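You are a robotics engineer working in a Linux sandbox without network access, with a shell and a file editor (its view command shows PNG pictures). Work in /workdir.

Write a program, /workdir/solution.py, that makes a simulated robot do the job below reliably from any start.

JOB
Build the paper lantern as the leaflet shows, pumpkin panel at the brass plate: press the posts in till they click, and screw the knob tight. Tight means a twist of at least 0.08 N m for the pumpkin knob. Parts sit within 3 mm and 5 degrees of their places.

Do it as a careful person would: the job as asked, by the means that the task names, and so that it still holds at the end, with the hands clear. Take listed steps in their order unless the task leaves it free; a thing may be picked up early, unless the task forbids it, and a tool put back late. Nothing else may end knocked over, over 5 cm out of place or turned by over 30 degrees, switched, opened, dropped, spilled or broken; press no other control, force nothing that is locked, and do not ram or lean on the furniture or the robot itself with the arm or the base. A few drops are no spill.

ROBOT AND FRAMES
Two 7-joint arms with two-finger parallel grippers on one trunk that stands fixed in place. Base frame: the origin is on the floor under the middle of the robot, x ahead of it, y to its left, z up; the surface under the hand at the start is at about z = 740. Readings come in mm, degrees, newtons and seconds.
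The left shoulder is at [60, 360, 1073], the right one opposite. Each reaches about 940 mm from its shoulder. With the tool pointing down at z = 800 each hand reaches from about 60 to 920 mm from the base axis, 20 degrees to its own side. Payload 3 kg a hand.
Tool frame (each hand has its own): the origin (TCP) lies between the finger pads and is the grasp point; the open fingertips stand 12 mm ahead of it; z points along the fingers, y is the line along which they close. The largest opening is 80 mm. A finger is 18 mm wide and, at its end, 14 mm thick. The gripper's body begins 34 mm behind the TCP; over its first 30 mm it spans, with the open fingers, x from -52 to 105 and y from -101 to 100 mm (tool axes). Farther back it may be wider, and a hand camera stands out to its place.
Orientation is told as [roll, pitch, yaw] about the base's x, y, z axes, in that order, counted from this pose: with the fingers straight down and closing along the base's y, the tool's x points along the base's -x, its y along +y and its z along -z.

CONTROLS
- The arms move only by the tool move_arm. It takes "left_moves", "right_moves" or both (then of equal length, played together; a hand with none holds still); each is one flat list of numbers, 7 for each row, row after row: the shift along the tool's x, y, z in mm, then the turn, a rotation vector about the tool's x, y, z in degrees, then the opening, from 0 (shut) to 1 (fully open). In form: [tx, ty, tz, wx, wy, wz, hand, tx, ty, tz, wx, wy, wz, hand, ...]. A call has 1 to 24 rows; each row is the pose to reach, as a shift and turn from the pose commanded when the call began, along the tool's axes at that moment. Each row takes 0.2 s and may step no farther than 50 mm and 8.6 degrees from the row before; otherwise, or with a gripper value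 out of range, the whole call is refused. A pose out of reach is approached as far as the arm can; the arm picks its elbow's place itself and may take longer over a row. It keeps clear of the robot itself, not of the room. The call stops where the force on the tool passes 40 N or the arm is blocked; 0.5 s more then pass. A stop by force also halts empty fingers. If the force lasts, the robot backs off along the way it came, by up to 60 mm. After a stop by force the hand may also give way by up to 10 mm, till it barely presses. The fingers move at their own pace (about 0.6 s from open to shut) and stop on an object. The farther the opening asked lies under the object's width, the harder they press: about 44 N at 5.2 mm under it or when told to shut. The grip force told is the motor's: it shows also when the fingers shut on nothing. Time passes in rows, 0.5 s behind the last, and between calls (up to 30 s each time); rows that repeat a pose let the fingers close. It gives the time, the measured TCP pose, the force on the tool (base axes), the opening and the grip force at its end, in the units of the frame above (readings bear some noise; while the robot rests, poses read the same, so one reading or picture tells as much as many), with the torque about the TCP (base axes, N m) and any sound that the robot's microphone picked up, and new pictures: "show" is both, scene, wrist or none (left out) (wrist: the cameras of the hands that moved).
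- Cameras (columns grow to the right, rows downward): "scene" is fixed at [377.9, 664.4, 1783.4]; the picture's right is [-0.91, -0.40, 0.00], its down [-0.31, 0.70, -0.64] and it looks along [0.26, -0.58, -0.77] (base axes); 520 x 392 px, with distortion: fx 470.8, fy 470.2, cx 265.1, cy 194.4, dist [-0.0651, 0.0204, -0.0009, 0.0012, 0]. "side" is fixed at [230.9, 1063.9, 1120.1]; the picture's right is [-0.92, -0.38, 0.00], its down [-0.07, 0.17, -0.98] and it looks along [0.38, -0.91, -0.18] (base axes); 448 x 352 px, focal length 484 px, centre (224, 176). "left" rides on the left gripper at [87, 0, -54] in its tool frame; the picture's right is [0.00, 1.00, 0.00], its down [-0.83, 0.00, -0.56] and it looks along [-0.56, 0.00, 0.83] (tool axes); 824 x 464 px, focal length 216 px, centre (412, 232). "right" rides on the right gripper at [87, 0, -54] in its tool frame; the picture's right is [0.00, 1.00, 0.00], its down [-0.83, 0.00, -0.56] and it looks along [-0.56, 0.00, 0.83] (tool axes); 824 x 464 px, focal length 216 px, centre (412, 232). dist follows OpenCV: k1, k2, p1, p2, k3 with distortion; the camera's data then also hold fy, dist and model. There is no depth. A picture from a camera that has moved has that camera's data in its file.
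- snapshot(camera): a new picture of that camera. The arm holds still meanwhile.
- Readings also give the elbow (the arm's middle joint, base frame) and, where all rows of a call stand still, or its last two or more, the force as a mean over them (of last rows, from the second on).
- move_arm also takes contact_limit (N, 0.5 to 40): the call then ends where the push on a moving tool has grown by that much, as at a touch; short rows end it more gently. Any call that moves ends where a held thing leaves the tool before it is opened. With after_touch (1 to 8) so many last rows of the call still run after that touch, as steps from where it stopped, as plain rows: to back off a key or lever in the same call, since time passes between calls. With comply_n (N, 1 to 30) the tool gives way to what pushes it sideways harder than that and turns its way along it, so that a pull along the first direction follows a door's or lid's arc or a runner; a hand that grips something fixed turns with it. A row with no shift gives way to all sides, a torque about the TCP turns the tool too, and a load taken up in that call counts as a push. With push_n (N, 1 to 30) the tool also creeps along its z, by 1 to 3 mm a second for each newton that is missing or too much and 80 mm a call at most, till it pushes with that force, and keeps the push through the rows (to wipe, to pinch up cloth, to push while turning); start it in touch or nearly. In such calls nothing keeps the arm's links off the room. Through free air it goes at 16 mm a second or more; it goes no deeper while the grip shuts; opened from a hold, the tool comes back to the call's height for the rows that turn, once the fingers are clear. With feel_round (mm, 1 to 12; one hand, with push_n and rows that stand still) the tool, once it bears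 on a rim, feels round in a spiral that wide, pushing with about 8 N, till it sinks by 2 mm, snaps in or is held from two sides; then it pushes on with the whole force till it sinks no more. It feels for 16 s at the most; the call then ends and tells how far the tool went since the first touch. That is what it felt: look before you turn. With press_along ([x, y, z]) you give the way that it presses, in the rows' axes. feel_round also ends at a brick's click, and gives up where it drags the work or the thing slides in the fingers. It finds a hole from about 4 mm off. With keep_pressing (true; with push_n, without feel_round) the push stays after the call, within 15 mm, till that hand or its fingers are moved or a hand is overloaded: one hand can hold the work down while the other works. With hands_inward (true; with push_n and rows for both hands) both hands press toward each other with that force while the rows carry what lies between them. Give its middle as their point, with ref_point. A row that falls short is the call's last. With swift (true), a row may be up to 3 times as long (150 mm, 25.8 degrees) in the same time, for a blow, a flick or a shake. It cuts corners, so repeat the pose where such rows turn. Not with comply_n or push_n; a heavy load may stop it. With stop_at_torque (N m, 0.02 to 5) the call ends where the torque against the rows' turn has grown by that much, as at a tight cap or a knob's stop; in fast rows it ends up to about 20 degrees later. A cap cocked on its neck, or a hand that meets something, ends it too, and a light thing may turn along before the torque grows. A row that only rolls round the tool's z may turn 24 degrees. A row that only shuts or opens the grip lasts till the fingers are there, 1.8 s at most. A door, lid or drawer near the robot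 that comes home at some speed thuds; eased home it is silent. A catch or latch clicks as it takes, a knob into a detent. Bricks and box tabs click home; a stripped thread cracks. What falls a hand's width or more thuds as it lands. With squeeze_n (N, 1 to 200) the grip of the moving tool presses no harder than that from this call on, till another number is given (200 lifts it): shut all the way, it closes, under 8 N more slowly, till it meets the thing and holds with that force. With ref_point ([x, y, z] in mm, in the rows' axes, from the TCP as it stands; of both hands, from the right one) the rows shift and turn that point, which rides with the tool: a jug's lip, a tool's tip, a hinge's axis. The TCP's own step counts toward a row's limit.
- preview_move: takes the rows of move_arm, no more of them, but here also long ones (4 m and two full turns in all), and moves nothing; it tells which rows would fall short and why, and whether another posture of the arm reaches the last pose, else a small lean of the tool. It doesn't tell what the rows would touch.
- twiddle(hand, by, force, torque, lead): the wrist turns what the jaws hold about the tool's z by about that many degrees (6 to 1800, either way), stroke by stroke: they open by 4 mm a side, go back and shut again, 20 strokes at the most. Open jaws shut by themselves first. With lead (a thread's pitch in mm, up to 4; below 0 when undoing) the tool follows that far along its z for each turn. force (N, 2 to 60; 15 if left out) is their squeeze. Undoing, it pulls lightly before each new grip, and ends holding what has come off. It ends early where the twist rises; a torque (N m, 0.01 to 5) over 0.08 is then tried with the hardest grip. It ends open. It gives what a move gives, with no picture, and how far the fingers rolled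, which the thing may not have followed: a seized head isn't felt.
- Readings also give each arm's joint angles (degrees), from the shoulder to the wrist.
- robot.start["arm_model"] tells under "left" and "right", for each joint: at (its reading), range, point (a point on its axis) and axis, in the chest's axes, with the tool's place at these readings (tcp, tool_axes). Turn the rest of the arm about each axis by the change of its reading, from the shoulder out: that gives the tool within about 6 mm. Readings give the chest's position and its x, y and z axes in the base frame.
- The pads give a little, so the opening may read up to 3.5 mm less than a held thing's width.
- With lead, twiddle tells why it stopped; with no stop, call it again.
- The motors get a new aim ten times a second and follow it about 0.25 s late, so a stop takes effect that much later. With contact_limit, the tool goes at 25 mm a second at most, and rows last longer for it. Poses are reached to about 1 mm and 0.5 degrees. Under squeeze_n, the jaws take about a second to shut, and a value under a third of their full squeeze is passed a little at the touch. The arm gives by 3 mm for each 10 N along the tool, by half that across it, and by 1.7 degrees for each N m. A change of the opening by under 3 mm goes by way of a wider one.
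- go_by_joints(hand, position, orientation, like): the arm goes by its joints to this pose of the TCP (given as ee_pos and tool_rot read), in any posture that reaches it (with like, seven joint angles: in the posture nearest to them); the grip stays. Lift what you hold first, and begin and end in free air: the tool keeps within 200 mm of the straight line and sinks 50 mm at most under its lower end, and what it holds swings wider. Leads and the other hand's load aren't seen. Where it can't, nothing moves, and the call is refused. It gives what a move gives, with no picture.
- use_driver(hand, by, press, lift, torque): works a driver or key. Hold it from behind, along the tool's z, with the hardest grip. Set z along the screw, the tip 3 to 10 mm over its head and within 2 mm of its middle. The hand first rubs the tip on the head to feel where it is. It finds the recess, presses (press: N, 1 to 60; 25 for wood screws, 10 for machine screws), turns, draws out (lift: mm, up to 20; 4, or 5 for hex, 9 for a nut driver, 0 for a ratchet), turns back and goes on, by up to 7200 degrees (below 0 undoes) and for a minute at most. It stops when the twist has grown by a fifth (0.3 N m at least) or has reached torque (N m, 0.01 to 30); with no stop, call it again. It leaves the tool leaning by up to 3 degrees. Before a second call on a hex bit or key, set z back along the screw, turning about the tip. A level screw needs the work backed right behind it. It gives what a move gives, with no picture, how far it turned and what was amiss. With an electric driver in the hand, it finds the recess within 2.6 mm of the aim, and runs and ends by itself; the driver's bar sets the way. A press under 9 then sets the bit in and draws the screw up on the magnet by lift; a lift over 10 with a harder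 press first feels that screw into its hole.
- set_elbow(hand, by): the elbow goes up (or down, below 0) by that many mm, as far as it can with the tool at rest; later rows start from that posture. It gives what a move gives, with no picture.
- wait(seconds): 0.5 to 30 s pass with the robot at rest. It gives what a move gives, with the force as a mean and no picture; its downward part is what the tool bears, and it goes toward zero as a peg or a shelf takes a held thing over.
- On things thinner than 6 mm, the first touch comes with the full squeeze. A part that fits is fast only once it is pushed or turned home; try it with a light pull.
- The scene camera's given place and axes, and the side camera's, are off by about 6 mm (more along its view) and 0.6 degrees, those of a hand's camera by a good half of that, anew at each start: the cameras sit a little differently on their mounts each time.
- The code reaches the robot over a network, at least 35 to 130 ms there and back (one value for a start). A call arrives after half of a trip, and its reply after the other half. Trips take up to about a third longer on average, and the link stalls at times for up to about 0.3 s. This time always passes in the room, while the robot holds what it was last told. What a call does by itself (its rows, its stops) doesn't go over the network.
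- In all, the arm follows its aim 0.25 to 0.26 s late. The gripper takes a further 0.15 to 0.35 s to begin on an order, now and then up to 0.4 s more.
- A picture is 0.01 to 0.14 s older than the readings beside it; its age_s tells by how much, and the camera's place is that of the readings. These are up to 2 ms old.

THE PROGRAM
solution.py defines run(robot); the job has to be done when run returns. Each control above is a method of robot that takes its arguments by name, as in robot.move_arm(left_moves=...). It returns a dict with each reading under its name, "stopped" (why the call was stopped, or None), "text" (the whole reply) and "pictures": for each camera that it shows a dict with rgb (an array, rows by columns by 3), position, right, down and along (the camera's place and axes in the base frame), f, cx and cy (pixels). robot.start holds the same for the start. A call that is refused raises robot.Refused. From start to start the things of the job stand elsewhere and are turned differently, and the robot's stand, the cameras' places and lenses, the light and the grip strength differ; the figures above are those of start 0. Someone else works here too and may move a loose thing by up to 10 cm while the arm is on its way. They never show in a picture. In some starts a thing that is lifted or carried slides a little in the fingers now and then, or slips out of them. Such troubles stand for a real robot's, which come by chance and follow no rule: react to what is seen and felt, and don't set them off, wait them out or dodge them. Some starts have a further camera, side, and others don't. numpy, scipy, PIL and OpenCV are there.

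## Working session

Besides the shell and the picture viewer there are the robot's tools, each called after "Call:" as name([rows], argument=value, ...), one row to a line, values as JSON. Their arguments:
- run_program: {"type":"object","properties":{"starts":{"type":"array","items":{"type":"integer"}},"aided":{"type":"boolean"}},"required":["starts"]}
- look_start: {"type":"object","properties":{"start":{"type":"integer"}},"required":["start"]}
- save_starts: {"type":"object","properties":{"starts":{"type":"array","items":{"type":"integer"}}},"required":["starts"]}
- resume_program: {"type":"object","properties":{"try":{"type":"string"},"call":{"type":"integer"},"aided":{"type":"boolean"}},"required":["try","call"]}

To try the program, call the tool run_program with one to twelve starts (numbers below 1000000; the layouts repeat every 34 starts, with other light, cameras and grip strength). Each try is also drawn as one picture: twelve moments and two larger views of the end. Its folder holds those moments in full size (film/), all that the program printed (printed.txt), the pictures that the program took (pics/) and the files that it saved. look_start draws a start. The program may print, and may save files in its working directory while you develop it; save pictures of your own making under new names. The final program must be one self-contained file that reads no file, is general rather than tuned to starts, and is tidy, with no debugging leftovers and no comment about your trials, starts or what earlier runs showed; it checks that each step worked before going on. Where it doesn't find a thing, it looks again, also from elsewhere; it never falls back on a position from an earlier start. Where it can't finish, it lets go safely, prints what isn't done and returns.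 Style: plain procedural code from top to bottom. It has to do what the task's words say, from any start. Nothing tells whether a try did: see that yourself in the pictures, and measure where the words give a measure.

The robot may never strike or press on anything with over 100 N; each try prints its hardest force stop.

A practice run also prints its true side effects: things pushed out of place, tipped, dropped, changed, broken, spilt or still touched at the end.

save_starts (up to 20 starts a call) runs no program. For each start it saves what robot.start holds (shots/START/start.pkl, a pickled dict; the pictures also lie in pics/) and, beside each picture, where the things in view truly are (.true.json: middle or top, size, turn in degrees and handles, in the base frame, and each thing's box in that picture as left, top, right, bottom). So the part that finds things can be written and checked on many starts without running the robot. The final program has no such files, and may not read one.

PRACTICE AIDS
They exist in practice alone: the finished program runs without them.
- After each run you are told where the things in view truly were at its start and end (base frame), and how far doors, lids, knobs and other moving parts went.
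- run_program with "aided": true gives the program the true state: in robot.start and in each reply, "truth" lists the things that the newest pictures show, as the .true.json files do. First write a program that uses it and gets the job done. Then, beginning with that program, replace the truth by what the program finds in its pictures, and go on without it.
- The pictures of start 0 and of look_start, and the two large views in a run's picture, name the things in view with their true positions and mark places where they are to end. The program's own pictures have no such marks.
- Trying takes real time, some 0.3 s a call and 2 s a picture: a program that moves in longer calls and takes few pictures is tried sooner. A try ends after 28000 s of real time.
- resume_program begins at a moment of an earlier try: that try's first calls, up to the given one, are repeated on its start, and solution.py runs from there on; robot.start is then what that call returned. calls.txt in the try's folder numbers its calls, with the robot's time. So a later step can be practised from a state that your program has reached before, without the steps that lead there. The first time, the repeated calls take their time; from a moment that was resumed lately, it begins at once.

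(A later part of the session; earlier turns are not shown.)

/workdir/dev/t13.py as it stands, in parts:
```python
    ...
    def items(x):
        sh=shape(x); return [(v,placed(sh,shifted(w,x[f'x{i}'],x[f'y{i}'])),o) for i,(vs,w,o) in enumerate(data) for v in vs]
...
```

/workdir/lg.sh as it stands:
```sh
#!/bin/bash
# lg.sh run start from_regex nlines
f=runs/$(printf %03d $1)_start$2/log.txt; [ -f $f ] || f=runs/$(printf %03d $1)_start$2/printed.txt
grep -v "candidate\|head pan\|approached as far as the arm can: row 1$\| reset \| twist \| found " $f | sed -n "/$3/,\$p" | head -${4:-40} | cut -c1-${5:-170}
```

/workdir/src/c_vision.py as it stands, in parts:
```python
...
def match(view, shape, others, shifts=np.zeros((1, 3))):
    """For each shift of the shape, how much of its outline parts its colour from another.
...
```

```bash
cd /workdir; for s in 18 20 21 22 23 24 25 26 27 28 29; do echo "== $s"; grep -h " try \|  harder\|  felt\|feel\|felt" runs/018_start$s/log.txt | grep -A3 -B1 "harder" | grep -v "^--" | cut -c1-200 | sed 's/^[0-9]*s c[0-9]* p[0-9]* //' | head -40; done 2>&1 | head -230
```

```text
== 18
try acorn panel right -1.09 -0.53 [ -1.    -0.52 113.78] [ -1.34   0.48 109.38] False
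   harder [ -0.87  -0.32 101.38] True [-0.1 -0.4  0.4]
try acorn panel right 0.76 0.67 [  0.29   0.78 113.6 ] [  0.7   -0.31 100.7 ] True
try acorn panel right -0.51 -0.82 [  0.38  -0.48 113.67] [ -0.85  -1.26 108.36] False
   harder [ -1.15  -1.1  108.27] False [ 1.1 -0.7  1.1]
   felt [-1.03 -0.52 62.26] [ 0.1 -0.7 -0.2]
try leaf panel left -0.00 -0.00 [  1.29  -0.28 112.08] [-0.45  0.74 98.78] True
try leaf panel left 0.90 0.19 [  0.56   0.72 113.8 ] [  0.45   0.92 107.9 ] False
   harder [ 0.56  0.4  98.6 ] True [ 0.2 -0.3  0.2]
try leaf panel left -0.63 0.25 [ -0.02   1.14 114.06] [  0.15   0.4  100.15] True
try leaf panel left -0.47 -0.85 [ -0.84  -1.82 113.74] [  0.06  -1.22 100.24] True
try leaf panel left -0.47 -0.05 [ -0.39  -0.28 114.31] [ -1.29   0.02 110.31] False
   harder [ -0.96   0.67 109.8 ] False [-0.5  0.  -0.1]
   felt [ 1.48 -0.67 61.12] [-0.1  0.7 -0.3]
try bat panel right 0.00 0.00 [ -0.65   0.32 113.76] [  0.25  -0.02 107.76] False
   harder [  0.06   0.17 100.57] True [-2.5  1.8  1.5]
try bat panel right -1.10 1.08 [ -1.81   1.25 114.07] [ -0.56   1.6  108.56] False
   harder [ -1.15   0.99 101.86] True [0.6 0.7 1. ]
try bat panel right 0.01 1.47 [  0.     0.86 113.69] [ 0.24  1.46 98.29] True
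try bat panel right 0.68 -0.05 [  1.95  -0.37 113.9 ] [  0.35  -0.3  108.  ] False
   harder [  0.54   0.1  100.3 ] True [-0.7 -0.1 -0.6]
try bat panel right 0.65 2.06 [ -0.42   1.94 113.9 ] [  0.18   2.05 100.6 ] True
try pumpkin panel left -0.00 -0.00 [  1.38   1.03 114.49] [  0.64  -0.38 107.89] False
   harder [  0.84  -1.03 107.88] False [ 0.4 -0.1  1.1]
   felt [ 0.89  0.95 62.31] [-0.2 -0.6  0.6]
try pumpkin panel left 0.14 0.67 [  0.76   1.14 114.43] [ 0.74  0.3  99.23] True
try pumpkin panel left 0.72 0.72 [  0.63  -0.15 113.81] [-0.78  0.53 98.71] True
try pumpkin panel left 2.13 0.51 [  1.79   0.7  112.61] [  2.49   0.14 110.21] False
   harder [  2.79   0.02 110.  ] False [0.4 0.2 1. ]
   felt [-0.73  0.47 61.93] [-0.3  0.3  0.4]
try pumpkin panel left -0.52 1.49 [ -1.14   0.67 114.5 ] [  0.02   1.82 100.2 ] True
== 20
try acorn panel right 0.74 -0.55 [ -0.22  -0.32 114.14] [  1.07   0.69 107.64] False
   harder [  0.98  -0.11 100.74] True [-0.1  0.5  0.4]
try acorn panel right 0.74 -1.34 [ -0.43  -2.13 114.71] [  0.53  -1.99 107.81] False
   harder [ 0.57 -1.86 99.11] True [ 0.  -0.2 -1.4]
try leaf panel left 0.00 -0.00 [  0.61   0.27 113.81] [ 0.12 -0.53 99.31] True
try leaf panel left -1.25 0.04 [ -1.77   0.73 112.68] [ -0.87   0.3  108.38] False
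   harder [ -1.27   0.63 107.98] False [-0.3  0.4  0.7]
   felt [-0.28  0.6  59.58] [-0.3  0.5 -0.4]
try leaf panel left 0.30 -0.21 [  0.44  -0.41 114.29] [-0.16 -0.71 99.49] True
try leaf panel left -0.32 -0.76 [ -0.22  -0.04 114.07] [ -0.42   0.16 109.07] False
   harder [ -0.85  -0.54 101.17] True [-0.9  0.6 -0.4]
try leaf panel left -0.23 -0.37 [ -0.19  -0.95 113.91] [-0.13 -0.45 99.71] True
try bat panel right 0.00 -0.00 [  1.18   0.26 113.73] [  0.29  -0.45 100.13] True
try bat panel right -1.54 -0.25 [ -1.37  -0.42 114.01] [ -1.48   0.14 108.41] False
   harder [ -1.28   0.22 108.21] False [-0.3 -0.7  0.4]
   felt [-1.81  1.01 58.53] [ 0.3  0.4 -0.7]
try bat panel right -0.52 0.68 [ -0.59   0.39 114.49] [ -0.32   0.33 105.59] False
   harder [-0.22  0.32 97.39] True [-0.1  0.   0.1]
try bat panel right 0.93 -0.29 [  1.41   0.32 114.44] [  1.8    0.1  108.04] False
   harder [  2.19  -0.21 108.14] False [0.2 1.2 0.7]
   felt [ 0.06  0.46 61.85] [ 1.3  0.1 -0.7]
try bat panel right 1.20 -0.29 [  1.49  -0.52 113.97] [  0.73  -0.82 100.37] True
try pumpkin panel left 0.00 0.00 [  0.01  -0.26 114.88] [  1.04   0.7  100.28] True
try pumpkin panel left -0.80 -0.25 [ -0.68  -0.39 113.78] [ -0.79   0.1  107.99] False
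   harder [ -0.41  -0.21 107.69] False [0.4 0.7 1.1]
   felt [-1.47  1.39 61.09] [0.1 0.9 0.6]
try pumpkin panel left 0.83 0.50 [  0.13   0.64 113.98] [  1.1    0.13 106.68] False
   harder [ 0.6   0.21 98.78] True [-1.3  0.6 -0.8]
== 21
try acorn panel right -1.02 -0.10 [ -1.4    0.23 113.69] [ -1.73   0.93 109.09] False
   harder [ -1.17   0.56 106.99] False [-0.2 -0.9 -0.1]
   felt [-0.83  0.82 41.49] [-0.7 -1.6  0.2]
try acorn panel right -0.72 0.52 [ -0.98   0.01 113.74] [ -0.41   0.71 106.94] False
   harder [ 0.09  0.6  99.94] True [-0.2  0.  -0.4]
try acorn panel right 1.77 -1.09 [  1.58  -0.37 115.  ] [  1.88  -1.73 110.3 ] False
   harder [  1.68  -1.93 110.1 ] False [0.  0.8 0.4]
   felt [-1.18  1.33 64.62] [-1.1  0.2 -0.6]
try leaf panel left -0.00 -0.00 [ -1.38   0.46 115.03] [ -0.22   0.37 108.13] False
   harder [-0.01 -0.53 99.63] True [ 0.4  0.  -0.7]
try leaf panel left -0.49 -0.01 [  0.67  -0.02 114.2 ] [  0.17  -0.72 106.9 ] False
   harder [-0.53 -0.39 99.4 ] True [-1.2  1.3  1.1]
try leaf panel left 1.03 -0.35 [  0.68  -0.32 114.46] [  0.62  -0.62 108.46] False
   harder [  1.14  -0.06 108.16] False [1.  0.2 0.5]
   felt [ 0.61 -0.26 60.35] [-0.6 -0.3  0.7]
try leaf panel left 0.67 -0.25 [  1.23   0.72 113.39] [ -0.89  -0.21 106.98] False
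   harder [ 0.11 -0.28 99.38] True [ 0.1 -0.1 -0.1]
try leaf panel left 0.85 -0.46 [  1.37  -1.33 113.77] [  0.54  -0.45 108.07] False
   harder [  0.6   -0.15 100.07] True [ 0.   0.4 -0.3]
try bat panel right -0.00 0.00 [ -0.31   0.08 113.68] [  0.38  -0.52 108.28] False
   harder [ 0.64  0.6  99.89] True [ 0.3 -1.7  0. ]
try bat panel right 0.02 -0.87 [  0.81  -0.09 114.42] [ -0.05  -1.78 108.22] False
   harder [  0.08  -1.27 107.72] False [-0.7 -0.5  0.2]
   felt [-0.22 -0.95 33.42] [-0.6  0.1 -0.2]
try bat panel right 0.61 -0.28 [  1.     0.26 113.58] [  0.42  -0.46 107.38] False
   harder [ 0.72 -0.18 99.59] True [ 0.  -0.8 -0.9]
try bat panel right 0.44 -0.74 [  0.23  -0.73 113.92] [ -0.62  -1.15 100.92] True
try bat panel right 0.16 -0.42 [  0.86  -1.78 114.6 ] [ -0.05  -0.93 100.2 ] True
try pumpkin panel left -0.00 -0.00 [  0.37   0.98 114.88] [  1.11   0.45 107.98] False
   harder [  1.31   0.69 107.18] False [-0.8 -0.1  1.3]
   felt [ 0.1   1.47 60.78] [ 0.   0.4 -0.5]
try pumpkin panel left 0.75 0.28 [  1.     1.92 113.45] [  1.37   2.02 108.34] False
   harder [  1.07   1.69 108.54] False [0.1 1.6 0.5]
   felt [-0.88 -0.61 63.  ] [1.3 1.8 1. ]
try pumpkin panel left 0.26 0.65 [  0.1    1.72 114.11] [  0.24  -0.85 100.22] True
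try pumpkin panel left -0.88 0.57 [ -1.2   -0.84 114.9 ] [ -0.48   0.55 107.3 ] False
   harder [-0.82  0.53 99.1 ] True [ 0.5 -0.3 -0.4]
try pumpkin panel left -1.05 -0.41 [ -1.37  -1.41 113.66] [ -1.07  -1.18 108.26] False
   harder [ -0.3   -0.62 107.95] False [ 0.4 -0.8  0.7]
   felt [-2.19  2.41 61.57] [-0.6 -0.1  0.2]
== 22
try acorn panel right 0.88 1.30 [  1.84   0.96 114.71] [  0.54   0.84 107.91] False
   harder [  0.44   1.37 107.11] False [-1.5  0.2  1.8]
   felt [ 0.97  2.01 60.87] [-0.3  1.   0.2]
try acorn panel right -0.94 0.79 [ -1.24   1.14 114.57] [ -0.72   1.68 107.87] False
   harder [ -0.92   1.88 107.67] False [-0.1 -0.3  1. ]
   felt [-0.7   1.26 60.26] [-0.3 -0.2  0.5]
try acorn panel right 0.12 0.98 [  0.2    1.24 114.36] [ -0.11   1.7  107.36] False
   harder [ 0.42  0.25 98.36] True [ 0.4 -0.1 -0.5]
try acorn panel right -0.19 -0.79 [ -0.98  -2.64 114.34] [ 0.63 -0.32 99.55] True
try leaf panel left -0.00 0.00 [ -0.39   0.62 113.43] [-0.77 -0.39 99.83] True
try leaf panel left 0.00 -0.17 [ -0.47  -0.77 113.71] [  0.06  -0.11 100.01] True
try leaf panel left -0.41 0.52 [ -0.1   -0.13 113.71] [ -1.1   -0.06 107.21] False
   harder [-0.1   0.17 99.81] True [ 0.6  0.  -0.4]
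try leaf panel left 1.02 -0.75 [  0.92  -0.12 114.81] [  1.91   0.11 109.91] False
   harder [  1.38   0.09 109.91] False [0.5 0.1 1.3]
   felt [-1.82  0.24 63.01] [-0.6 -0.2 -1.2]
try leaf panel left -2.17 0.78 [ -2.57   0.89 113.43] [ -1.84   0.29 109.23] False
   harder [ -2.31   0.57 108.63] False [-1.6 -2.   1.4]
   felt [-3.5  -1.91 64.92] [-1.8  0.5  0.1]
try bat panel right -0.00 -0.00 [  0.2    1.69 114.26] [ -0.56  -0.33 100.46] True
try bat panel right -0.22 -1.26 [  0.39  -1.14 114.95] [ -0.49  -1.96 108.75] False
   harder [ -0.1   -2.17 108.35] False [-0.1  0.3  0.5]
   felt [ 0.43  0.03 59.96] [ 0.5  0.8 -0.9]
try bat panel right 0.08 1.21 [  0.11   1.68 115.34] [ -0.28   0.79 100.43] True
try bat panel right -0.84 -0.33 [ -1.2    0.24 114.16] [-0.78 -0.35 99.36] True
try bat panel right 0.54 1.04 [ -0.23   0.65 113.26] [  0.86   1.28 107.96] False
   harder [ -0.03   0.76 100.36] True [-0.1  0.2 -0.7]
try pumpkin panel left -0.00 -0.00 [ -0.68  -0.46 113.48] [ -0.08  -0.34 100.58] True
try pumpkin panel left 0.40 0.79 [  0.21   0.05 114.88] [ 0.2   0.35 99.98] True
try pumpkin panel left -1.14 -0.80 [ -0.86   0.04 113.26] [ -0.54  -1.05 108.46] False
   harder [ -0.04  -0.84 108.26] False [ 0.3 -0.9  1.3]
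   felt [-0.14  1.7  61.77] [-0.7 -0.2 -0.4]
try pumpkin panel left -0.60 -0.10 [ -0.42  -0.06 114.29] [ 0.29 -0.25 99.09] True
try pumpkin panel left -0.18 -0.24 [ -0.33   0.96 114.35] [  0.45  -1.03 108.65] False
   harder [  0.4   -0.55 107.66] False [-0.4  0.   0.5]
   felt [ 0.9  -0.14 61.78] [0.3 0.3 0.4]
== 23
try acorn panel right 0.03 -2.39 [ -0.97  -2.31 114.47] [ -0.21  -2.22 108.77] False
   harder [ -0.6   -1.52 107.87] False [ 0.7 -0.1  0.8]
   felt [-1.49 -2.37 59.97] [2.2 0.  0. ]
try acorn panel right 0.64 0.00 [  0.61  -0.97 114.04] [ 0.77  0.58 99.63] True
try acorn panel right -0.31 -0.07 [ -0.27   0.32 114.11] [-0.07  0.52 98.91] True
try acorn panel right 1.03 0.49 [  1.13   0.77 114.39] [  0.91   1.3  108.39] False
   harder [  0.79   1.66 108.09] False [ 0.2 -1.   0.6]
   felt [ 2.97  1.24 61.51] [0.4 0.6 0.1]
try leaf panel left -0.00 -0.00 [ -0.75  -0.06 114.3 ] [  0.13   0.86 100.3 ] True
try leaf panel left -0.38 0.45 [ -1.09   0.96 114.32] [ -0.37  -0.02 107.32] False
   harder [ 0.03 -0.07 99.62] True [0.3 0.9 0.9]
try leaf panel left 0.18 0.11 [ -0.44   0.09 113.68] [  0.75   0.22 108.38] False
   harder [  0.27   0.81 107.88] False [ 0.2 -1.1  1.1]
   felt [ 0.74 -0.48 58.59] [0.9 0.2 0. ]
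try leaf panel left -1.08 0.36 [ -0.18   1.21 114.31] [ -0.59   0.56 107.61] False
   harder [  0.22   0.08 100.31] True [ 0.5 -1.  -0.2]
try leaf panel left 0.31 0.98 [  0.11   1.58 114.12] [  0.29   1.11 107.92] False
   harder [  0.19   1.11 107.92] False [-0.1 -0.2  0.3]
   felt [-1.65  0.5  61.4 ] [-0.2  0.4  0. ]
try bat panel right 0.00 0.00 [ -0.76   1.55 114.85] [  0.12  -0.12 100.45] True
try bat panel right 0.61 -0.21 [  1.08   0.21 114.62] [  1.24  -0.28 100.22] True
try bat panel right 1.40 0.18 [  1.42   0.14 113.29] [  1.53   0.37 109.79] False
   harder [  2.03   0.39 109.69] False [-0.2  0.1  0.7]
   felt [-0.64  0.1  63.29] [ 1.1  0.2 -0.4]
try bat panel right -0.30 -0.35 [  0.01   0.4  113.52] [ -0.05  -0.7  108.12] False
   harder [-0.4  -0.49 99.63] True [-0.8  0.   0. ]
try pumpkin panel left -0.00 -0.00 [ -1.07  -1.64 113.78] [  0.08  -0.29 101.18] True
try pumpkin panel left -0.01 -0.65 [  0.58  -0.48 114.13] [  0.58  -0.3  107.74] False
   harder [  0.74  -0.26 107.43] False [0.4 0.3 1.3]
   felt [ 0.59  0.35 60.25] [-0.7  0.9  0.1]
try pumpkin panel left -2.33 1.30 [ -2.97   1.62 113.81] [ -2.14   1.03 109.52] False
   harder [ -1.75   0.96 109.51] False [ 0.1  0.6 -0.8]
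   felt [ -1.44   0.31 105.62] [-0.7 -0.3 -0.1]
try pumpkin panel left -0.08 -0.76 [  0.88  -0.7  114.3 ] [  0.78  -0.41 108.2 ] False
   harder [ 0.57 -0.21 99.8 ] True [ 0.1  0.2 -0.9]
try pumpkin panel left 0.48 -1.60 [  1.37  -1.49 114.23] [  1.37  -1.49 109.83] False
   harder [  1.36  -1.27 109.33] False [-0.4  0.7  0.7]
   felt [ 0.23  1.37 60.85] [-0.4  0.2 -0.2]
== 24
try acorn panel right 1.12 -2.28 [ -0.16  -1.82 113.05] [  1.01  -1.96 108.06] False
   harder [-0.5  -1.83 99.95] True [ 0.2  0.  -1.4]
try acorn panel right -1.00 -2.36 [ -1.6   -1.14 113.62] [ -0.5   -2.54 108.52] False
   harder [ -0.53  -1.18 107.22] False [0.7 0.1 0.8]
   felt [-1.38 -2.41 61.11] [-0.7 -0.4  0.8]
try acorn panel right -0.54 0.69 [ -0.7    0.43 114.18] [ -0.89   1.34 108.18] False
   harder [-0.83  0.67 99.87] True [-0.7 -0.5  0.7]
try acorn panel right -1.10 -1.34 [ -0.41  -0.64 113.82] [ -0.91  -0.64 106.72] False
   harder [-0.81 -0.24 98.92] True [ 0.1  0.3 -0.7]
try leaf panel left 0.00 0.00 [  0.74   0.6  113.95] [ 0.12 -1.59 99.35] True
try leaf panel left -0.22 0.24 [ -1.19  -0.89 114.95] [-1.19 -0.69 99.85] True
try leaf panel left -1.53 0.25 [ -1.83  -0.45 114.65] [ -1.63  -0.32 100.36] True
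try leaf panel left 1.35 0.54 [  0.7   -0.13 114.47] [  0.12   0.47 108.08] False
   harder [  0.15   0.04 107.47] False [-0.1  1.4  0.8]
   felt [-0.47  1.93 63.08] [0.3 1.3 2.8]
try leaf panel left -0.44 -0.28 [ -1.75   0.08 113.21] [ -0.96   0.39 107.82] False
   harder [ -1.35   0.32 107.41] False [0.1 1.2 1.1]
   felt [-1.32  0.26 60.6 ] [ 0.5 -0.2  0. ]
try bat panel right 0.00 -0.00 [  0.49  -0.04 112.22] [ -0.69  -0.97 108.12] False
   harder [ -0.36  -0.82 108.12] False [0.6 0.  1.2]
   felt [ 0.22  1.29 61.72] [-0.3  0.2 -0.1]
try bat panel right 1.07 -1.10 [  1.91  -0.92 113.98] [  0.74  -0.55 108.57] False
   harder [ 1.04 -0.74 98.57] True [ 0.7 -1.1  0.1]
try bat panel right 0.09 0.06 [ -0.38   0.44 114.78] [ 0.35 -0.54 99.18] True
try bat panel right 1.29 -1.33 [  2.52  -1.21 113.88] [  1.41  -2.   108.78] False
   harder [  1.41  -1.63 107.88] False [ 0.2 -1.8  0.9]
   felt [ 0.6   0.19 33.88] [ 0.  -0.6 -0.8]
try bat panel right 0.99 0.29 [  2.77  -0.46 114.51] [  1.16   0.07 109.11] False
   harder [  0.84  -0.8  108.22] False [ 1.3 -0.5  1.2]
   felt [ 0.08  1.78 62.86] [ 0.1 -0.6 -0.9]
try pumpkin panel left 0.00 -0.00 [ -0.69   1.7  114.16] [-0.59 -0.24 99.16] True
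try pumpkin panel left -0.25 0.77 [  0.06  -0.08 113.46] [ 0.16 -0.28 99.86] True
try pumpkin panel left -0.22 -0.97 [ -0.65  -0.79 113.81] [  0.56  -1.57 108.41] False
   harder [ -0.29  -1.34 100.1 ] True [-0.2  1.7  0.2]
try pumpkin panel left -0.41 0.16 [ -0.84  -0.52 114.59] [ -0.93   1.22 100.4 ] True
== 25
try acorn panel right -0.12 1.26 [  0.04   0.97 113.93] [ -0.16   1.13 108.03] False
   harder [ 0.48  1.2  99.73] True [-0.3 -0.2  0.8]
try acorn panel right 0.18 -1.00 [ -0.77  -0.26 113.69] [ 0.19 -0.42 99.79] True
try acorn panel right 0.77 0.29 [  0.97   0.14 113.97] [ -0.03   0.14 100.47] True
try leaf panel left 0.00 0.00 [  0.73  -0.08 113.94] [ -0.07  -0.78 100.64] True
try leaf panel left 0.63 -0.08 [  1.32   0.66 113.49] [  0.82   0.57 108.19] False
   harder [  1.12  -0.14 100.09] True [0.6 0.2 0.3]
try leaf panel left -0.71 0.85 [ -1.06   1.5  114.42] [ -1.49   0.93 110.02] False
   harder [ -0.83   0.63 108.22] False [-0.2  0.3  1. ]
   felt [-0.56 -0.93 61.74] [-0.9  0.   0.4]
try leaf panel left 0.07 0.16 [  0.3    0.34 113.66] [-0.37 -0.83 99.26] True
try leaf panel left 0.05 -1.08 [ -0.32  -0.67 114.26] [ -0.01  -0.37 100.46] True
try bat panel right -0.00 0.00 [  0.61  -0.61 114.43] [  0.31  -1.   108.53] False
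   harder [  0.71  -1.01 108.23] False [ 1.3 -0.2 -0.2]
   felt [ 0.2   1.6  60.92] [ 0.3 -0.7 -0.4]
```

```bash
cd /workdir; cat runs/018_start*/log.txt | grep " try " | awk '{print $NF}' | sort | uniq -c; cat runs/018_start*/log.txt | grep " harder " | grep -o "True\|False" | sort | uniq -c; grep -h " felt " runs/018_start*/log.txt | sed 's/.*felt \[//; s/\].*//' | awk '{print int($3/10)*10}' | sort -n | uniq -c; grep -h -B3 " felt " runs/018_start23/log.txt | cut -c1-260 | head -60; for s in 24 25 27; do echo == $s; grep "MISS leaf\|lowered leaf" runs/018_start$s/log.txt | cut -c1-200; done
```

```text
    132 False
    103 True
     73 False
     59 True
      4 30
      1 40
      8 50
     57 60
      3 100
436s c257 p71 try acorn panel right 0.03 -2.39 [ -0.97  -2.31 114.47] [ -0.21  -2.22 108.77] False
438s c258 p71    harder [ -0.6   -1.52 107.87] False [ 0.7 -0.1  0.8]
      >> the right tool went since the first touch: [0.2, 0.0, -48.1]
448s c259 p71    felt [-1.49 -2.37 59.97] [2.2 0.  0. ]
--
464s c271 p74 try acorn panel right 1.03 0.49 [  1.13   0.77 114.39] [  0.91   1.3  108.39] False
466s c272 p74    harder [  0.79   1.66 108.09] False [ 0.2 -1.   0.6]
      >> the right tool went since the first touch: [-0.5, 0.0, -46.8]
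486s c273 p74    felt [ 2.97  1.24 61.51] [0.4 0.6 0.1]
--
563s c321 p87 try leaf panel left 0.18 0.11 [ -0.44   0.09 113.68] [  0.75   0.22 108.38] False
565s c322 p87    harder [  0.27   0.81 107.88] False [ 0.2 -1.1  1.1]
      >> the left tool went since the first touch: [-1.4, 1.3, -49.2]
578s c323 p87    felt [ 0.74 -0.48 58.59] [0.9 0.2 0. ]
--
591s c332 p89 try leaf panel left 0.31 0.98 [  0.11   1.58 114.12] [  0.29   1.11 107.92] False
593s c333 p89    harder [  0.19   1.11 107.92] False [-0.1 -0.2  0.3]
      >> the left tool went since the first touch: [1.9, -1.0, -46.2]
606s c334 p89    felt [-1.65  0.5  61.4 ] [-0.2  0.4  0. ]
--
701s c393 p107 try bat panel right 1.40 0.18 [  1.42   0.14 113.29] [  1.53   0.37 109.79] False
703s c394 p107    harder [  2.03   0.39 109.69] False [-0.2  0.1  0.7]
      >> the right tool went since the first touch: [0.0, -3.0, -46.2]
714s c395 p107    felt [-0.64  0.1  63.29] [ 1.1  0.2 -0.4]
--
806s c444 p122 try pumpkin panel left -0.01 -0.65 [  0.58  -0.48 114.13] [  0.58  -0.3  107.74] False
808s c445 p122    harder [  0.74  -0.26 107.43] False [0.4 0.3 1.3]
      >> the left tool went since the first touch: [0.2, 0.7, -47.4]
817s c446 p122    felt [ 0.59  0.35 60.25] [-0.7  0.9  0.1]
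--
823s c450 p123 try pumpkin panel left -2.33 1.30 [ -2.97   1.62 113.81] [ -2.14   1.03 109.52] False
825s c451 p123    harder [ -1.75   0.96 109.51] False [ 0.1  0.6 -0.8]
      >> the left tool went since the first touch: [0.5, -0.9, -3.9]
842s c452 p123    felt [ -1.44   0.31 105.62] [-0.7 -0.3 -0.1]
--
854s c461 p125 try pumpkin panel left 0.48 -1.60 [  1.37  -1.49 114.23] [  1.37  -1.49 109.83] False
856s c462 p125    harder [  1.36  -1.27 109.33] False [-0.4  0.7  0.7]
      >> the left tool went since the first touch: [-0.4, 1.4, -48.3]
865s c463 p125    felt [ 0.23  1.37 60.85] [-0.4  0.2 -0.2]
== 24
458s c272 p70 lowered leaf panel 107.42 <0.2 0.4 -107.4|-0.0 -0.4 -0.3> [0.1 0.7 0.1] [ 0.03  0.   -0.02] 
458s c273 p71 MISS leaf panel 107
466s c280 p73 lowered leaf panel 109.17 <-2.8 -0.4 -109.1|0.0 0.4 0.2> [ 0.3 -0.1  1. ] [0.01 0.   0.02] 
466s c281 p74 MISS leaf panel 109
474s c288 p76 lowered leaf panel 108.74 <-1.2 0.0 -108.7|-0.2 -0.0 -0.1> [ 0.5 -0.9 -0.3] [-0.01  0.02 -0.03] 
474s c289 p77 MISS leaf panel 109
486s c297 p79 lowered leaf panel 53.25 <0.9 -0.5 -53.3|0.2 -0.1 0.3> [ 1.  -0.6 -0.2] [ 0.01 -0.08  0.  ] 
486s c298 p80 MISS leaf panel 53
496s c305 p82 lowered leaf panel 107.73 <-1.8 0.1 -107.7|-0.2 0.1 -0.4> [ 0.7 -0.4 -0.7] [ 0.03 -0.02  0.01] 
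496s c307 p84 MISS leaf panel 108
513s c314 p86 lowered leaf panel 108.24 <-0.4 0.4 -108.2|0.1 -0.1 0.5> [-0.5  0.1  0.3] [ 0.01 -0.05  0.01] 
513s c315 p87 MISS leaf panel 108
529s c324 p89 lowered leaf panel 0.04 <0.7 0.2 -0.0|0.0 -0.2 -0.1> [-0.7 -0.5  1.5] [ 0.03 -0.01  0.  ] 
== 25
444s c272 p72 lowered leaf panel 107.96 <-0.5 0.8 -108.0|-0.1 -0.1 -0.2> [0.6 0.3 0.4] [-0.01  0.04  0.01] 
444s c273 p73 MISS leaf panel 108
452s c280 p75 lowered leaf panel 107.68 <-0.9 0.5 -107.7|0.2 0.2 -0.1> [0.1 0.  0.8] [ 0.01 -0.02 -0.01] 
452s c282 p77 MISS leaf panel 108
468s c289 p79 lowered leaf panel 108.37 <-1.3 -0.1 -108.4|-0.1 -0.1 0.4> [ 0.3 -1.  -0.1] [0.04 0.   0.  ] 
468s c290 p80 MISS leaf panel 108
476s c297 p82 lowered leaf panel 107.37 <-0.3 1.2 -107.4|-0.1 -0.0 -0.1> [-0.1 -1.7 -1.2] [ 0.   -0.02  0.01] 
476s c298 p83 MISS leaf panel 107
484s c305 p85 lowered leaf panel 108.38 <-1.7 0.7 -108.4|0.1 0.1 0.3> [ 0.2 -0.1  0.7] [-0.04 -0.04 -0.03] 
484s c306 p86 MISS leaf panel 108
491s c313 p88 lowered leaf panel 108.68 <-0.5 0.9 -108.7|0.0 0.1 -0.3> [-0.1 -0.4  0. ] [0.   0.03 0.01] 
491s c314 p89 MISS leaf panel 109
498s c321 p91 lowered leaf panel 108.68 <-1.4 1.3 -108.7|-0.1 -0.0 0.3> [ 0.1 -0.2  0.6] [-0.02  0.04 -0.01] 
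498s c322 p92 MISS leaf panel 109
506s c329 p94 lowered leaf panel 109.58 <-1.0 0.9 -109.6|0.1 0.2 -0.1> [ 0.2 -0.2  0.3] [-0.02  0.    0.01] 
506s c330 p95 MISS leaf panel 110
513s c337 p97 lowered leaf panel 107.78 <-0.1 0.3 -107.8|-0.2 -0.1 -0.1> [-0.2 -0.7 -0.4] [-0.02  0.   -0.01] 
513s c338 p98 MISS leaf panel 108
520s c345 p100 lowered leaf panel 109.08 <-1.2 1.2 -109.1|0.3 -0.1 0.2> [-0.2  0.4  0.5] [-0.01 -0.02  0.03] 
520s c346 p101 MISS leaf panel 109
536s c355 p103 lowered leaf panel 0.28 <-0.5 0.2 -0.3|-0.1 -0.1 -0.2> [ 0.1 -0.7  1. ] [ 0.    0.   -0.01] 
== 27
497s c281 p76 lowered leaf panel 107.88 <-0.5 -0.1 -107.9|0.1 0.0 -0.1> [ 0.6 -0.1  0.4] [ 0.06 -0.01 -0.03] 
497s c283 p78 MISS leaf panel 108
514s c290 p80 lowered leaf panel 107.90 <-0.4 0.9 -107.9|0.1 0.0 0.0> [0.4 0.7 1.2] [ 0.02 -0.01  0.04] 
514s c291 p81 MISS leaf panel 108
523s c298 p83 lowered leaf panel 108.23 <-0.1 0.2 -108.2|0.1 -0.0 0.3> [-1.4  0.3  0.7] [-0.01  0.05  0.  ] 
523s c299 p84 MISS leaf panel 108
531s c306 p86 lowered leaf panel 109.07 <-1.1 0.1 -109.1|-0.0 0.0 -0.1> [0.8 1.2 0.7] [ 0.05 -0.01  0.01] 
531s c307 p87 MISS leaf panel 109
539s c314 p89 lowered leaf panel 107.68 <-0.0 0.3 -107.7|0.0 0.0 0.1> [ 0.5  0.6 -0.4] [ 0.01  0.   -0.01] 
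539s c316 p91 MISS leaf panel 108
556s c323 p93 lowered leaf panel 108.87 <-0.0 0.2 -108.9|0.0 0.0 -0.3> [0.4 1.  0.1] [ 0.   -0.02  0.  ] 
556s c324 p94 MISS leaf panel 109
564s c331 p96 lowered leaf panel 108.26 <0.3 0.1 -108.3|0.0 -0.0 0.2> [0.7 0.4 0.7] [0.04 0.   0.01] 
564s c332 p97 MISS leaf panel 108
580s c341 p99 lowered leaf panel 0.28 <-0.2 -0.7 -0.3|0.1 0.1 -0.2> [ 0.9 -0.5  0.3] [ 0.03  0.06 -0.02] 
```

```bash
cd /workdir; for d in runs/016_start* runs/018_start*; do [ -d $d ] && echo "$(basename $d): $(grep -E ' p[0-9]+ [A-Z]{3,} ' $d/log.txt | sed 's/^[0-9]*s c[0-9]* //' | cut -d' ' -f1-5 | grep -v 'MISS.*panel' | tr '\n' ';' | cut -c1-330)"; done; for s in 22 23 25 29 18; do echo == $s; grep -B2 -A1 "SLID" runs/018_start$s/log.txt | cut -c1-170; done
```

```text
016_start0: p59 MISS tea light 5;p114 MOVED roof;
016_start10: p23 SLID post 1 <3.4;p104 SLID bat panel <-0.0;
016_start11: p43 MISS post 3 9;p65 MISS tea light 3;p107 SLID bat panel <0.0;p138 MOVED roof;
016_start12: p43 MISS post 3 10;
016_start13: 
016_start14: 
016_start15: 
016_start16: p81 SLID acorn panel <-2.0;p119 SLID bat panel <-0.0;
016_start17: 
016_start19: p91 SLID leaf panel <0.0;p97 SLID bat panel <-0.3;p113 SLID bat panel <0.0;
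016_start2: p39 SLID post 3 <-0.2;p52 MOVED tea light;p94 SLID bat panel <0.0;
016_start9: p19 SLID tea light <-0.3;p129 SLID pumpkin panel <0.0;
018_start13: 
018_start18: p34 SLID post 2 <0.2;
018_start20: 
018_start21: p47 MISS post 4 10;
018_start22: p25 SLID post 1 <2.4;p44 MISS post 4 10;p71 SLID leaf panel <1.2;p98 SLID pumpkin panel <-0.3;
018_start23: p23 SLID post 1 <2.1;p46 LOST tea light;p118 SLID pumpkin panel <0.4;p129 MOVED roof;
018_start24: 
018_start25: p35 SLID post 3 <0.3;p117 SLID bat panel <0.8;
018_start26: 
018_start27: p17 BLOCKED foot;
018_start28: p29 MISS post 1 10;
018_start29: p96 SLID pumpkin panel <-0.3;p109 LOST roof;
== 22
163s c86 p24 held post 1 <0.0 -0.1 0.1|0.0 0.0 -0.0> 0.52
163s c87 p25    loose <2.4 -0.0 16.5|0.0 -0.0 -0.0> [0.34 0.5 ] [0.94 1.  ]
163s c87 p25 SLID post 1 <2.4 -0.0 16.5|0.0 -0.0 -0.0>
163s c87 p25 measure foot <671.4 -73.8 746.0|0.0 0.0 -0.7> 0.78 0.78
--
457s c258 p70 held leaf panel <0.0 0.2 0.0|-0.0 0.0 0.1> 0.38
457s c259 p71    loose <1.2 0.2 7.7|-0.0 1.5 0.1> [0.37 0.68] [0.94 0.98]
457s c259 p71 SLID leaf panel <1.2 0.2 7.7|-0.0 1.5 0.1>
457s c259 p71 measure foot <673.4 -74.8 746.0|0.0 0.0 -1.4> 0.89 0.77
--
673s c367 p97 held pumpkin panel <0.1 0.3 0.1|-0.0 0.0 0.1> 0.46
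673s c368 p98    loose <-0.3 0.2 3.9|-0.0 0.1 0.1> [0.5  0.76] [0.93 0.98]
673s c368 p98 SLID pumpkin panel <-0.3 0.2 3.9|-0.0 0.1 0.1>
673s c368 p98 measure foot <677.2 -76.4 746.0|0.0 0.0 -1.2> 0.82 0.79
== 23
154s c81 p22 held post 1 <-0.0 0.1 0.0|-0.0 0.0 0.0> 0.36
154s c82 p23    loose <2.1 0.2 13.0|0.0 0.2 -0.0> [0.19 0.58] [0.97 0.78]
154s c82 p23 SLID post 1 <2.1 0.2 13.0|0.0 0.2 -0.0>
154s c82 p23 measure foot <718.8 12.7 746.0|0.0 0.0 -0.1> 0.71 0.78
--
770s c433 p117 held pumpkin panel <0.1 0.2 0.1|-0.0 0.0 0.1> 0.43
770s c434 p118    loose <0.4 0.1 7.5|-0.0 -0.1 0.1> [0.34 0.75] [0.9  0.95]
770s c434 p118 SLID pumpkin panel <0.4 0.1 7.5|-0.0 -0.1 0.1>
770s c434 p118 measure foot <718.1 5.7 746.0|0.0 0.0 -2.3> 0.76 0.78
== 25
      TRUE p35 corner post (657.0, -66.0, 869.0) -90.0 0
213s c126 p35    loose <0.3 -0.1 -1.2|0.0 -0.0 -0.0> [0.54 0.5 ] [0.94 0.5 ]
213s c126 p35 SLID post 3 <0.3 -0.1 -1.2|0.0 -0.0 -0.0>
213s c126 p35 measure foot <704.8 -19.5 746.0|0.0 0.0 -0.2> 0.98 0.89
--
638s c405 p116 held bat panel <0.1 -0.0 0.1|0.0 0.0 -0.0> 0.51
638s c406 p117    loose <0.8 -0.1 0.1|0.0 -1.3 -0.0> [0.5  0.94] [0.87 0.96]
638s c406 p117 SLID bat panel <0.8 -0.1 0.1|0.0 -1.3 -0.0>
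638s c406 p117 MISS bat panel 108
== 29
690s c368 p95 held pumpkin panel <0.1 0.0 0.0|0.0 0.0 0.0> 0.37
690s c369 p96    loose <-0.3 0.1 12.2|0.0 0.0 0.0> [0.34 0.68] [0.98 0.95]
690s c369 p96 SLID pumpkin panel <-0.3 0.1 12.2|0.0 0.0 0.0>
690s c369 p96 measure foot <697.6 -29.8 746.0|0.0 0.0 -0.2> 0.89 0.81
== 18
210s c120 p33 held post 2 <-0.2 0.1 -0.0|-0.0 -0.0 0.0> 0.39
210s c121 p34    loose <0.2 0.1 26.7|-0.0 0.1 -0.0> [0.21 0.28] [0.85 0.79]
210s c121 p34 SLID post 2 <0.2 0.1 26.7|-0.0 0.1 -0.0>
210s c121 p34 measure foot <671.6 -74.1 746.0|0.0 0.0 -0.4> 0.92 0.90
```

```bash
cd /workdir; ./lg.sh 18 23 "plan tea light" 40 200; echo; ./lg.sh 18 29 "plan roof" 40 200
```

```text
261s c158 p43 plan tea light right 345 [ 857.22 -277.11  765.84   -0.64   -4.06  -15.02] 8 -345 2.00
275s c163 p44 measure tea light <857.2 -276.9 745.9|0.5 -0.2 0.0> 1.00 0.84
281s c166 p45 measure tea light <857.5 -277.0 746.0|-0.0 -0.0 0.0> 1.00 0.79
283s c168 p46 measure tea light <857.3 -277.0 746.4|-0.3 -0.1 0.0> 0.97 0.78
287s c169 p46 closed tea light 36.7 <-0.2 -7.4 -0.9|0.0 -0.2 -0.3>
      >> stopped in row 7 (right hand): the held thing left the tool; the commanded pose is now the measured one
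291s c171 p46 LOST tea light
      TRUE p47 battery tea light (874.0, -270.0, 762.0) 176.0 12
317s c193 p53 plan tea light right 180 [ 875.89 -269.61  763.2    -0.04  -11.38  180.02] 0 0 9.00
342s c199 p54 measure tea light <868.9 -269.4 744.9|-0.0 18.5 0.0> 1.00 1.00
348s c202 p55 measure tea light <870.0 -269.8 744.2|-0.1 17.0 0.0> 1.00 1.00
351s c204 p56 measure tea light <869.8 -270.3 743.3|-0.2 15.4 0.0> 1.00 0.68
354s c205 p56 closed tea light 36.3 <-1.1 0.2 0.5|-0.3 1.6 -0.1>
      TRUE p57 battery tea light (589.0, -92.0, 791.0) 175.0 2
360s c209 p57 held tea light <0.2 -0.0 -0.2|0.0 0.0 0.0> 0.98
      TRUE p58 battery tea light (588.0, -91.0, 764.0) 175.0 0
369s c214 p58 measure tea light <588.2 -90.6 745.6|-0.2 0.5 0.1> 0.96 1.00
369s c214 p58 plan tea light right 0 [588.43 -90.53 765.12  -0.18   0.53   0.06] 0 0 9.00
376s c218 p59 measure tea light <589.0 -90.6 745.9|0.1 0.5 0.1> 1.00 1.00
382s c221 p60 measure tea light <589.0 -90.5 746.5|-0.2 0.2 0.1> 1.00 0.93
384s c223 p61 measure tea light <588.6 -90.6 746.2|-0.2 -0.1 0.1> 1.00 0.87
388s c224 p61 closed tea light 35.9 <0.9 -0.2 0.4|0.3 -0.5 -0.1>
      TRUE p62 battery tea light (719.0, 10.0, 911.0) 175.0 1
394s c228 p62 held tea light <-0.3 0.1 -0.5|-0.0 -0.0 0.0> 0.77
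394s c229 p63    loose <-0.3 0.1 -0.4|-0.0 0.0 0.0> [0.74 0.  ] [0.74 0.  ]
394s c229 p63 measure foot <718.4 11.7 746.0|0.0 0.0 0.2> 0.94 0.81
      TRUE p64 battery tea light (719.0, 13.0, 816.0) 175.0 1
397s c231 p64 held tea light <0.1 0.0 -0.1|-0.0 -0.0 -0.0> 0.81
397s c231 p64 measure foot <718.0 11.6 746.0|0.0 0.0 0.2> 0.89 0.63
402s c233 p64 lowered tea light 0.77 <0.0 1.0 -0.8|-0.1 -0.0 -0.3> [ 0.  -0.5  0.8] [-0.04 -0.01  0.01] 
      TRUE p65 battery tea light (718.0, 12.0, 780.0) 175.0 0
407s c237 p65 measure foot <718.1 11.5 746.0|0.0 0.0 0.2> 0.94 0.81
407s c237 p65 sits tea light <-0.1 -0.2 -0.3|0.0 -0.0 -0.0> 0.83
407s c237 p65 plan acorn panel right 90 [ 794.8  -175.17  840.      0.     -0.44   90.52] 0 0 9.00
413s c240 p66 measure acorn panel <795.4 -174.8 746.0|0.0 -0.2 0.0> 1.00 0.26
415s c242 p67 measure acorn panel <795.0 -174.8 746.0|0.0 -0.1 -0.0> 1.00 0.19
417s c244 p68 measure acorn panel <795.3 -175.1 746.0|0.0 -0.1 0.0> 1.00 0.21
419s c245 p68 closed acorn panel 2.5 <0.2 -0.6 0.1|0.1 -0.0 -0.1>
      TRUE p69 acorn lantern panel (717.0, 58.0, 968.0) -180.0 0
425s c249 p69 held acorn panel <0.0 0.1 -0.3|0.0 0.0 0.0> 0.95

782s c413 p106 plan roof right 0 [ 619.1  -336.32  781.8     0.08   -0.      6.13] 0 0 9.00
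792s c418 p107 measure roof <618.8 -336.0 746.2|-0.0 0.1 6.2> 0.99 0.94
796s c420 p108 measure roof <618.7 -336.0 746.1|-0.0 0.1 6.1> 1.00 0.98
799s c422 p109 measure roof <619.1 -336.1 745.8|0.1 0.0 6.1> 0.99 0.98
802s c423 p109 closed roof 33.9 <-0.5 -0.5 0.9|-0.2 0.1 -0.0>
      >> stopped in row 7 (right hand): the held thing left the tool; the commanded pose is now the measured one
805s c425 p109 LOST roof
833s c447 p116 plan roof right 0 [ 618.44 -334.69  782.1     0.1    -0.02    6.08] 0 0 9.00
856s c452 p117 measure roof <618.6 -335.1 746.1|-0.0 0.2 6.3> 0.96 0.94
861s c454 p118 measure roof <618.6 -334.9 745.9|0.0 0.0 6.2> 1.00 0.99
864s c456 p119 measure roof <618.5 -335.1 745.5|-0.0 0.0 6.1> 0.99 0.96
866s c457 p119 closed roof 33.8 <0.7 -0.2 -0.2|0.0 0.0 0.2>
      TRUE p120 lantern roof (697.0, -31.0, 948.0) -90.0 0
871s c461 p120 held roof <-0.1 -0.2 0.1|-0.0 0.0 0.1> 0.99
871s c461 p120 measure foot <697.5 -30.4 746.0|0.0 0.0 0.1> 0.95 0.41
      TRUE p121 lantern roof (698.0, -30.0, 916.0) -90.0 0
873s c463 p121 held roof <0.0 -0.0 -0.0|-0.0 0.0 0.0> 0.98
873s c463 p121 measure foot <697.3 -30.6 746.0|0.0 0.0 0.1> 0.93 0.52
879s c465 p121 lowered roof -0.15 <0.2 0.3 0.1|-0.0 -0.0 0.2> [-0.7 -0.2  0.7] [0.01 0.06 0.  ] 
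      TRUE p122 lantern roof (697.0, -30.0, 897.0) -90.0 0
883s c469 p122 measure foot <697.3 -30.6 746.0|0.0 0.0 0.1> 0.93 0.51
883s c469 p122 sits roof <-0.3 0.3 -0.1|0.0 0.1 -0.1> 0.97
883s c469 p122 plan knob right 0 [ 745.21 -220.91  761.95    0.      0.      0.  ] 0 0 4.00
888s c472 p123 measure knob <745.4 -221.0 746.1|0.0 0.0 0.0> 1.00 1.00
894s c475 p124 measure knob <744.8 -221.3 745.3|0.0 0.0 0.0> 1.00 0.95
896s c477 p125 measure knob <745.7 -221.2 745.4|0.0 0.0 0.0> 0.92 0.97
898s c478 p125 closed knob 27.8 <-0.6 -0.3 -0.5|-0.1 0.0 0.3>
      TRUE p126 pumpkin knob (698.0, -31.0, 980.0) -61.0 0
907s c483 p126 held knob <-0.2 0.0 -0.7|-0.0 -0.0 -0.0> 0.79
907s c484 p127    loose <0.2 -0.0 -1.2|0.0 -0.0 0.0> [0.69 0.74] [0.77 0.92]
907s c484 p127 measure foot <697.5 -30.2 746.0|0.0 0.0 0.1> 0.78 0.60
      TRUE p128 pumpkin knob (699.0, -30.0, 949.0) -61.0 1
910s c486 p128 held knob <-0.0 -0.0 -0.1|0.0 0.0 0.0> 0.73
910s c487 p129    loose <0.1 -0.0 -0.5|0.0 0.0 -0.0> [0.72 0.63] [0.78 0.7 ]
910s c487 p129 measure foot <697.5 -30.0 745.7|0.0 0.0 -0.0> 0.81 0.64
916s c489 p129 lowered knob 5.27 <-0.6 -0.2 -5.3|0.0 0.1 -0.3> [0.7 0.9 0.3] [ 0.   -0.03  0.  ] 
921s c490 p129 started 4.87 <697.8 -30.5 932.8|18.8 179.0 0.0>
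      TRUE p130 lantern roof (698.0, -31.0, 897.0) -91.0 0
      TRUE p130 pumpkin knob (698.0, -31.0, 934.0) 131.0 0
926s c493 p130 measure foot <698.3 -30.8 745.9|0.0 0.0 -0.7> 0.75 0.67
```

```bash
cd /workdir; tail -12 runs/018_start13/log.txt | cut -c1-200; grep " plan .*panel" runs/01[68]_start*/log.txt | awk '{print $1, $5,$6,$7,$8,$9,$10,$11,$12,$13,$14,$15,$16,$17,$18,$19}' | sed 's/runs.//; s/.log.txt:[0-9]*s//' | awk '{ if ($0 ~ / -?[12][0-9]\.[0-9]+ +-?[0-9.]+ +-?[0-9.]+ *\]/) print}' | cut -c1-140; ls runs/018_start13 | grep pkl | sed 's/p//; s/.pkl//' | sort -n | tail -1; cat tab.py | head -30
```

```text
      TRUE p86 corner post (726.0, -117.0, 816.0) -91.0 0
      TRUE p86 lantern foot (680.0, -69.0, 757.0) -91.0 0
577s c333 p86 held bat panel <0.0 -0.0 -0.0|-0.1 -0.0 0.0> 0.81
577s c333 p86 measure foot <679.9 -69.0 746.0|0.0 0.0 -1.1> 0.90 0.78
582s c335 p86 try bat panel right 0.95 0.27 [  0.02   0.35 113.51] [  1.22   0.22 100.61] True
      TRUE p87 bat lantern panel (679.0, -115.0, 934.0) -1.0 0
583s c337 p87 held bat panel <-0.0 0.0 -0.0|0.0 -0.0 -0.0> 0.81
583s c337 p87 measure foot <680.2 -68.7 746.0|0.0 0.0 -1.1> 0.89 0.73
595s c341 p87 lowered bat panel -0.08 <-0.6 0.3 0.1|0.1 0.1 -0.1> [-0.1  0.4  0.8] [ 0.01 -0.06 -0.02] 
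      TRUE p88 bat lantern panel (680.0, -116.0, 816.0) -1.0 0
600s c346 p88 measure foot <680.2 -68.8 746.0|0.0 0.0 -1.0> 0.83 0.77
600s c346 p88 sits bat panel <-0.2 0.0 0.1|-0.0 -0.0 -0.0> 1.00
88
import pickle,json,glob,numpy as np
for i in range(34):
    s=pickle.load(open(f'shots/{i}/start.pkl','rb'))
    T={}
    for f in glob.glob(f'shots/{i}/pics/*.true.json'):
        for t in json.load(open(f))['things']:
            T[(t['name'],tuple(t['centre']))]=t
    print('==',i,'L',s['left_ee_pos'],s['left_tool_rot'],'R',s['right_ee_pos'],s['right_tool_rot'],list(s['pictures']),s['chest position'], s['pictures']['scene']['position'])
    print('   '+' | '.join(f"{k[0].replace('lantern ','').replace(' panel','').replace('corner ','').replace('battery ','').replace('project ','')} {int(k[1][0])},{int(k[1][1])},{int(k[1][2])} y{int(t['yaw'])}" for k,t in sorted(T.items())))
```

```bash
cd /workdir; python tab.py | grep -v "^==" | python -c "
import sys,re
for i,l in enumerate(sys.stdin):
    d={}
    for it in l.split('|'):
        m=re.match(r'\s*(.*?) (-?\d+),(-?\d+),(-?\d+) y(-?\d+)',it); d.setdefault(m[1],[]).append(tuple(map(int,m.groups()[1:])))
    b=[v for k,v in d.items() if 'board' in k or 'mat' in k][0][0]
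    print(i,b[:2],' '.join(f'{k[:4]}{v[0][0]-b[0]},{v[0][1]-b[1]}' for k,v in d.items() if k in('acorn','leaf','bat','pumpkin','roof','tea light','pumpkin knob')),'posts',sorted(p[1]-b[1] for p in d.get('post',[])))
"
```

```text
0 (760, -5) acor85,-170 bat85,-300 tea -182,20 roof-26,-301 leaf85,300 pump-50,-106 pump85,170 posts [154, 216, 278, 340]
1 (710, 45) acor85,-170 bat85,-300 tea -72,-93 roof-65,-378 leaf85,300 pump-46,-197 pump85,170 posts [154, 216, 278, 340]
2 (710, -5) acor85,-170 bat85,-300 tea -19,-406 roof-65,-290 leaf85,300 pump-42,-187 pump85,170 posts [154, 216, 278, 340]
3 (710, -105) acor85,-170 bat85,-300 tea -138,6 roof-24,-392 leaf85,300 pump-36,-188 pump85,170 posts [154, 216, 278, 340]
4 (710, -5) acor85,-170 bat85,-300 tea 142,-322 roof-27,-342 leaf85,300 pump33,-163 pump85,170 posts [154, 216, 278, 340]Traceback (most recent call last):
  File "<string>", line 7, in <module>
    b=[v for k,v in d.items() if 'board' in k or 'mat' in k][0][0]
      ~~~~~~~~~~~~~~~~~~~~~~~~~~~~~~~~~~~~~~~~~~~~~~~~~~~~~~^^^
IndexError: list index out of range
```

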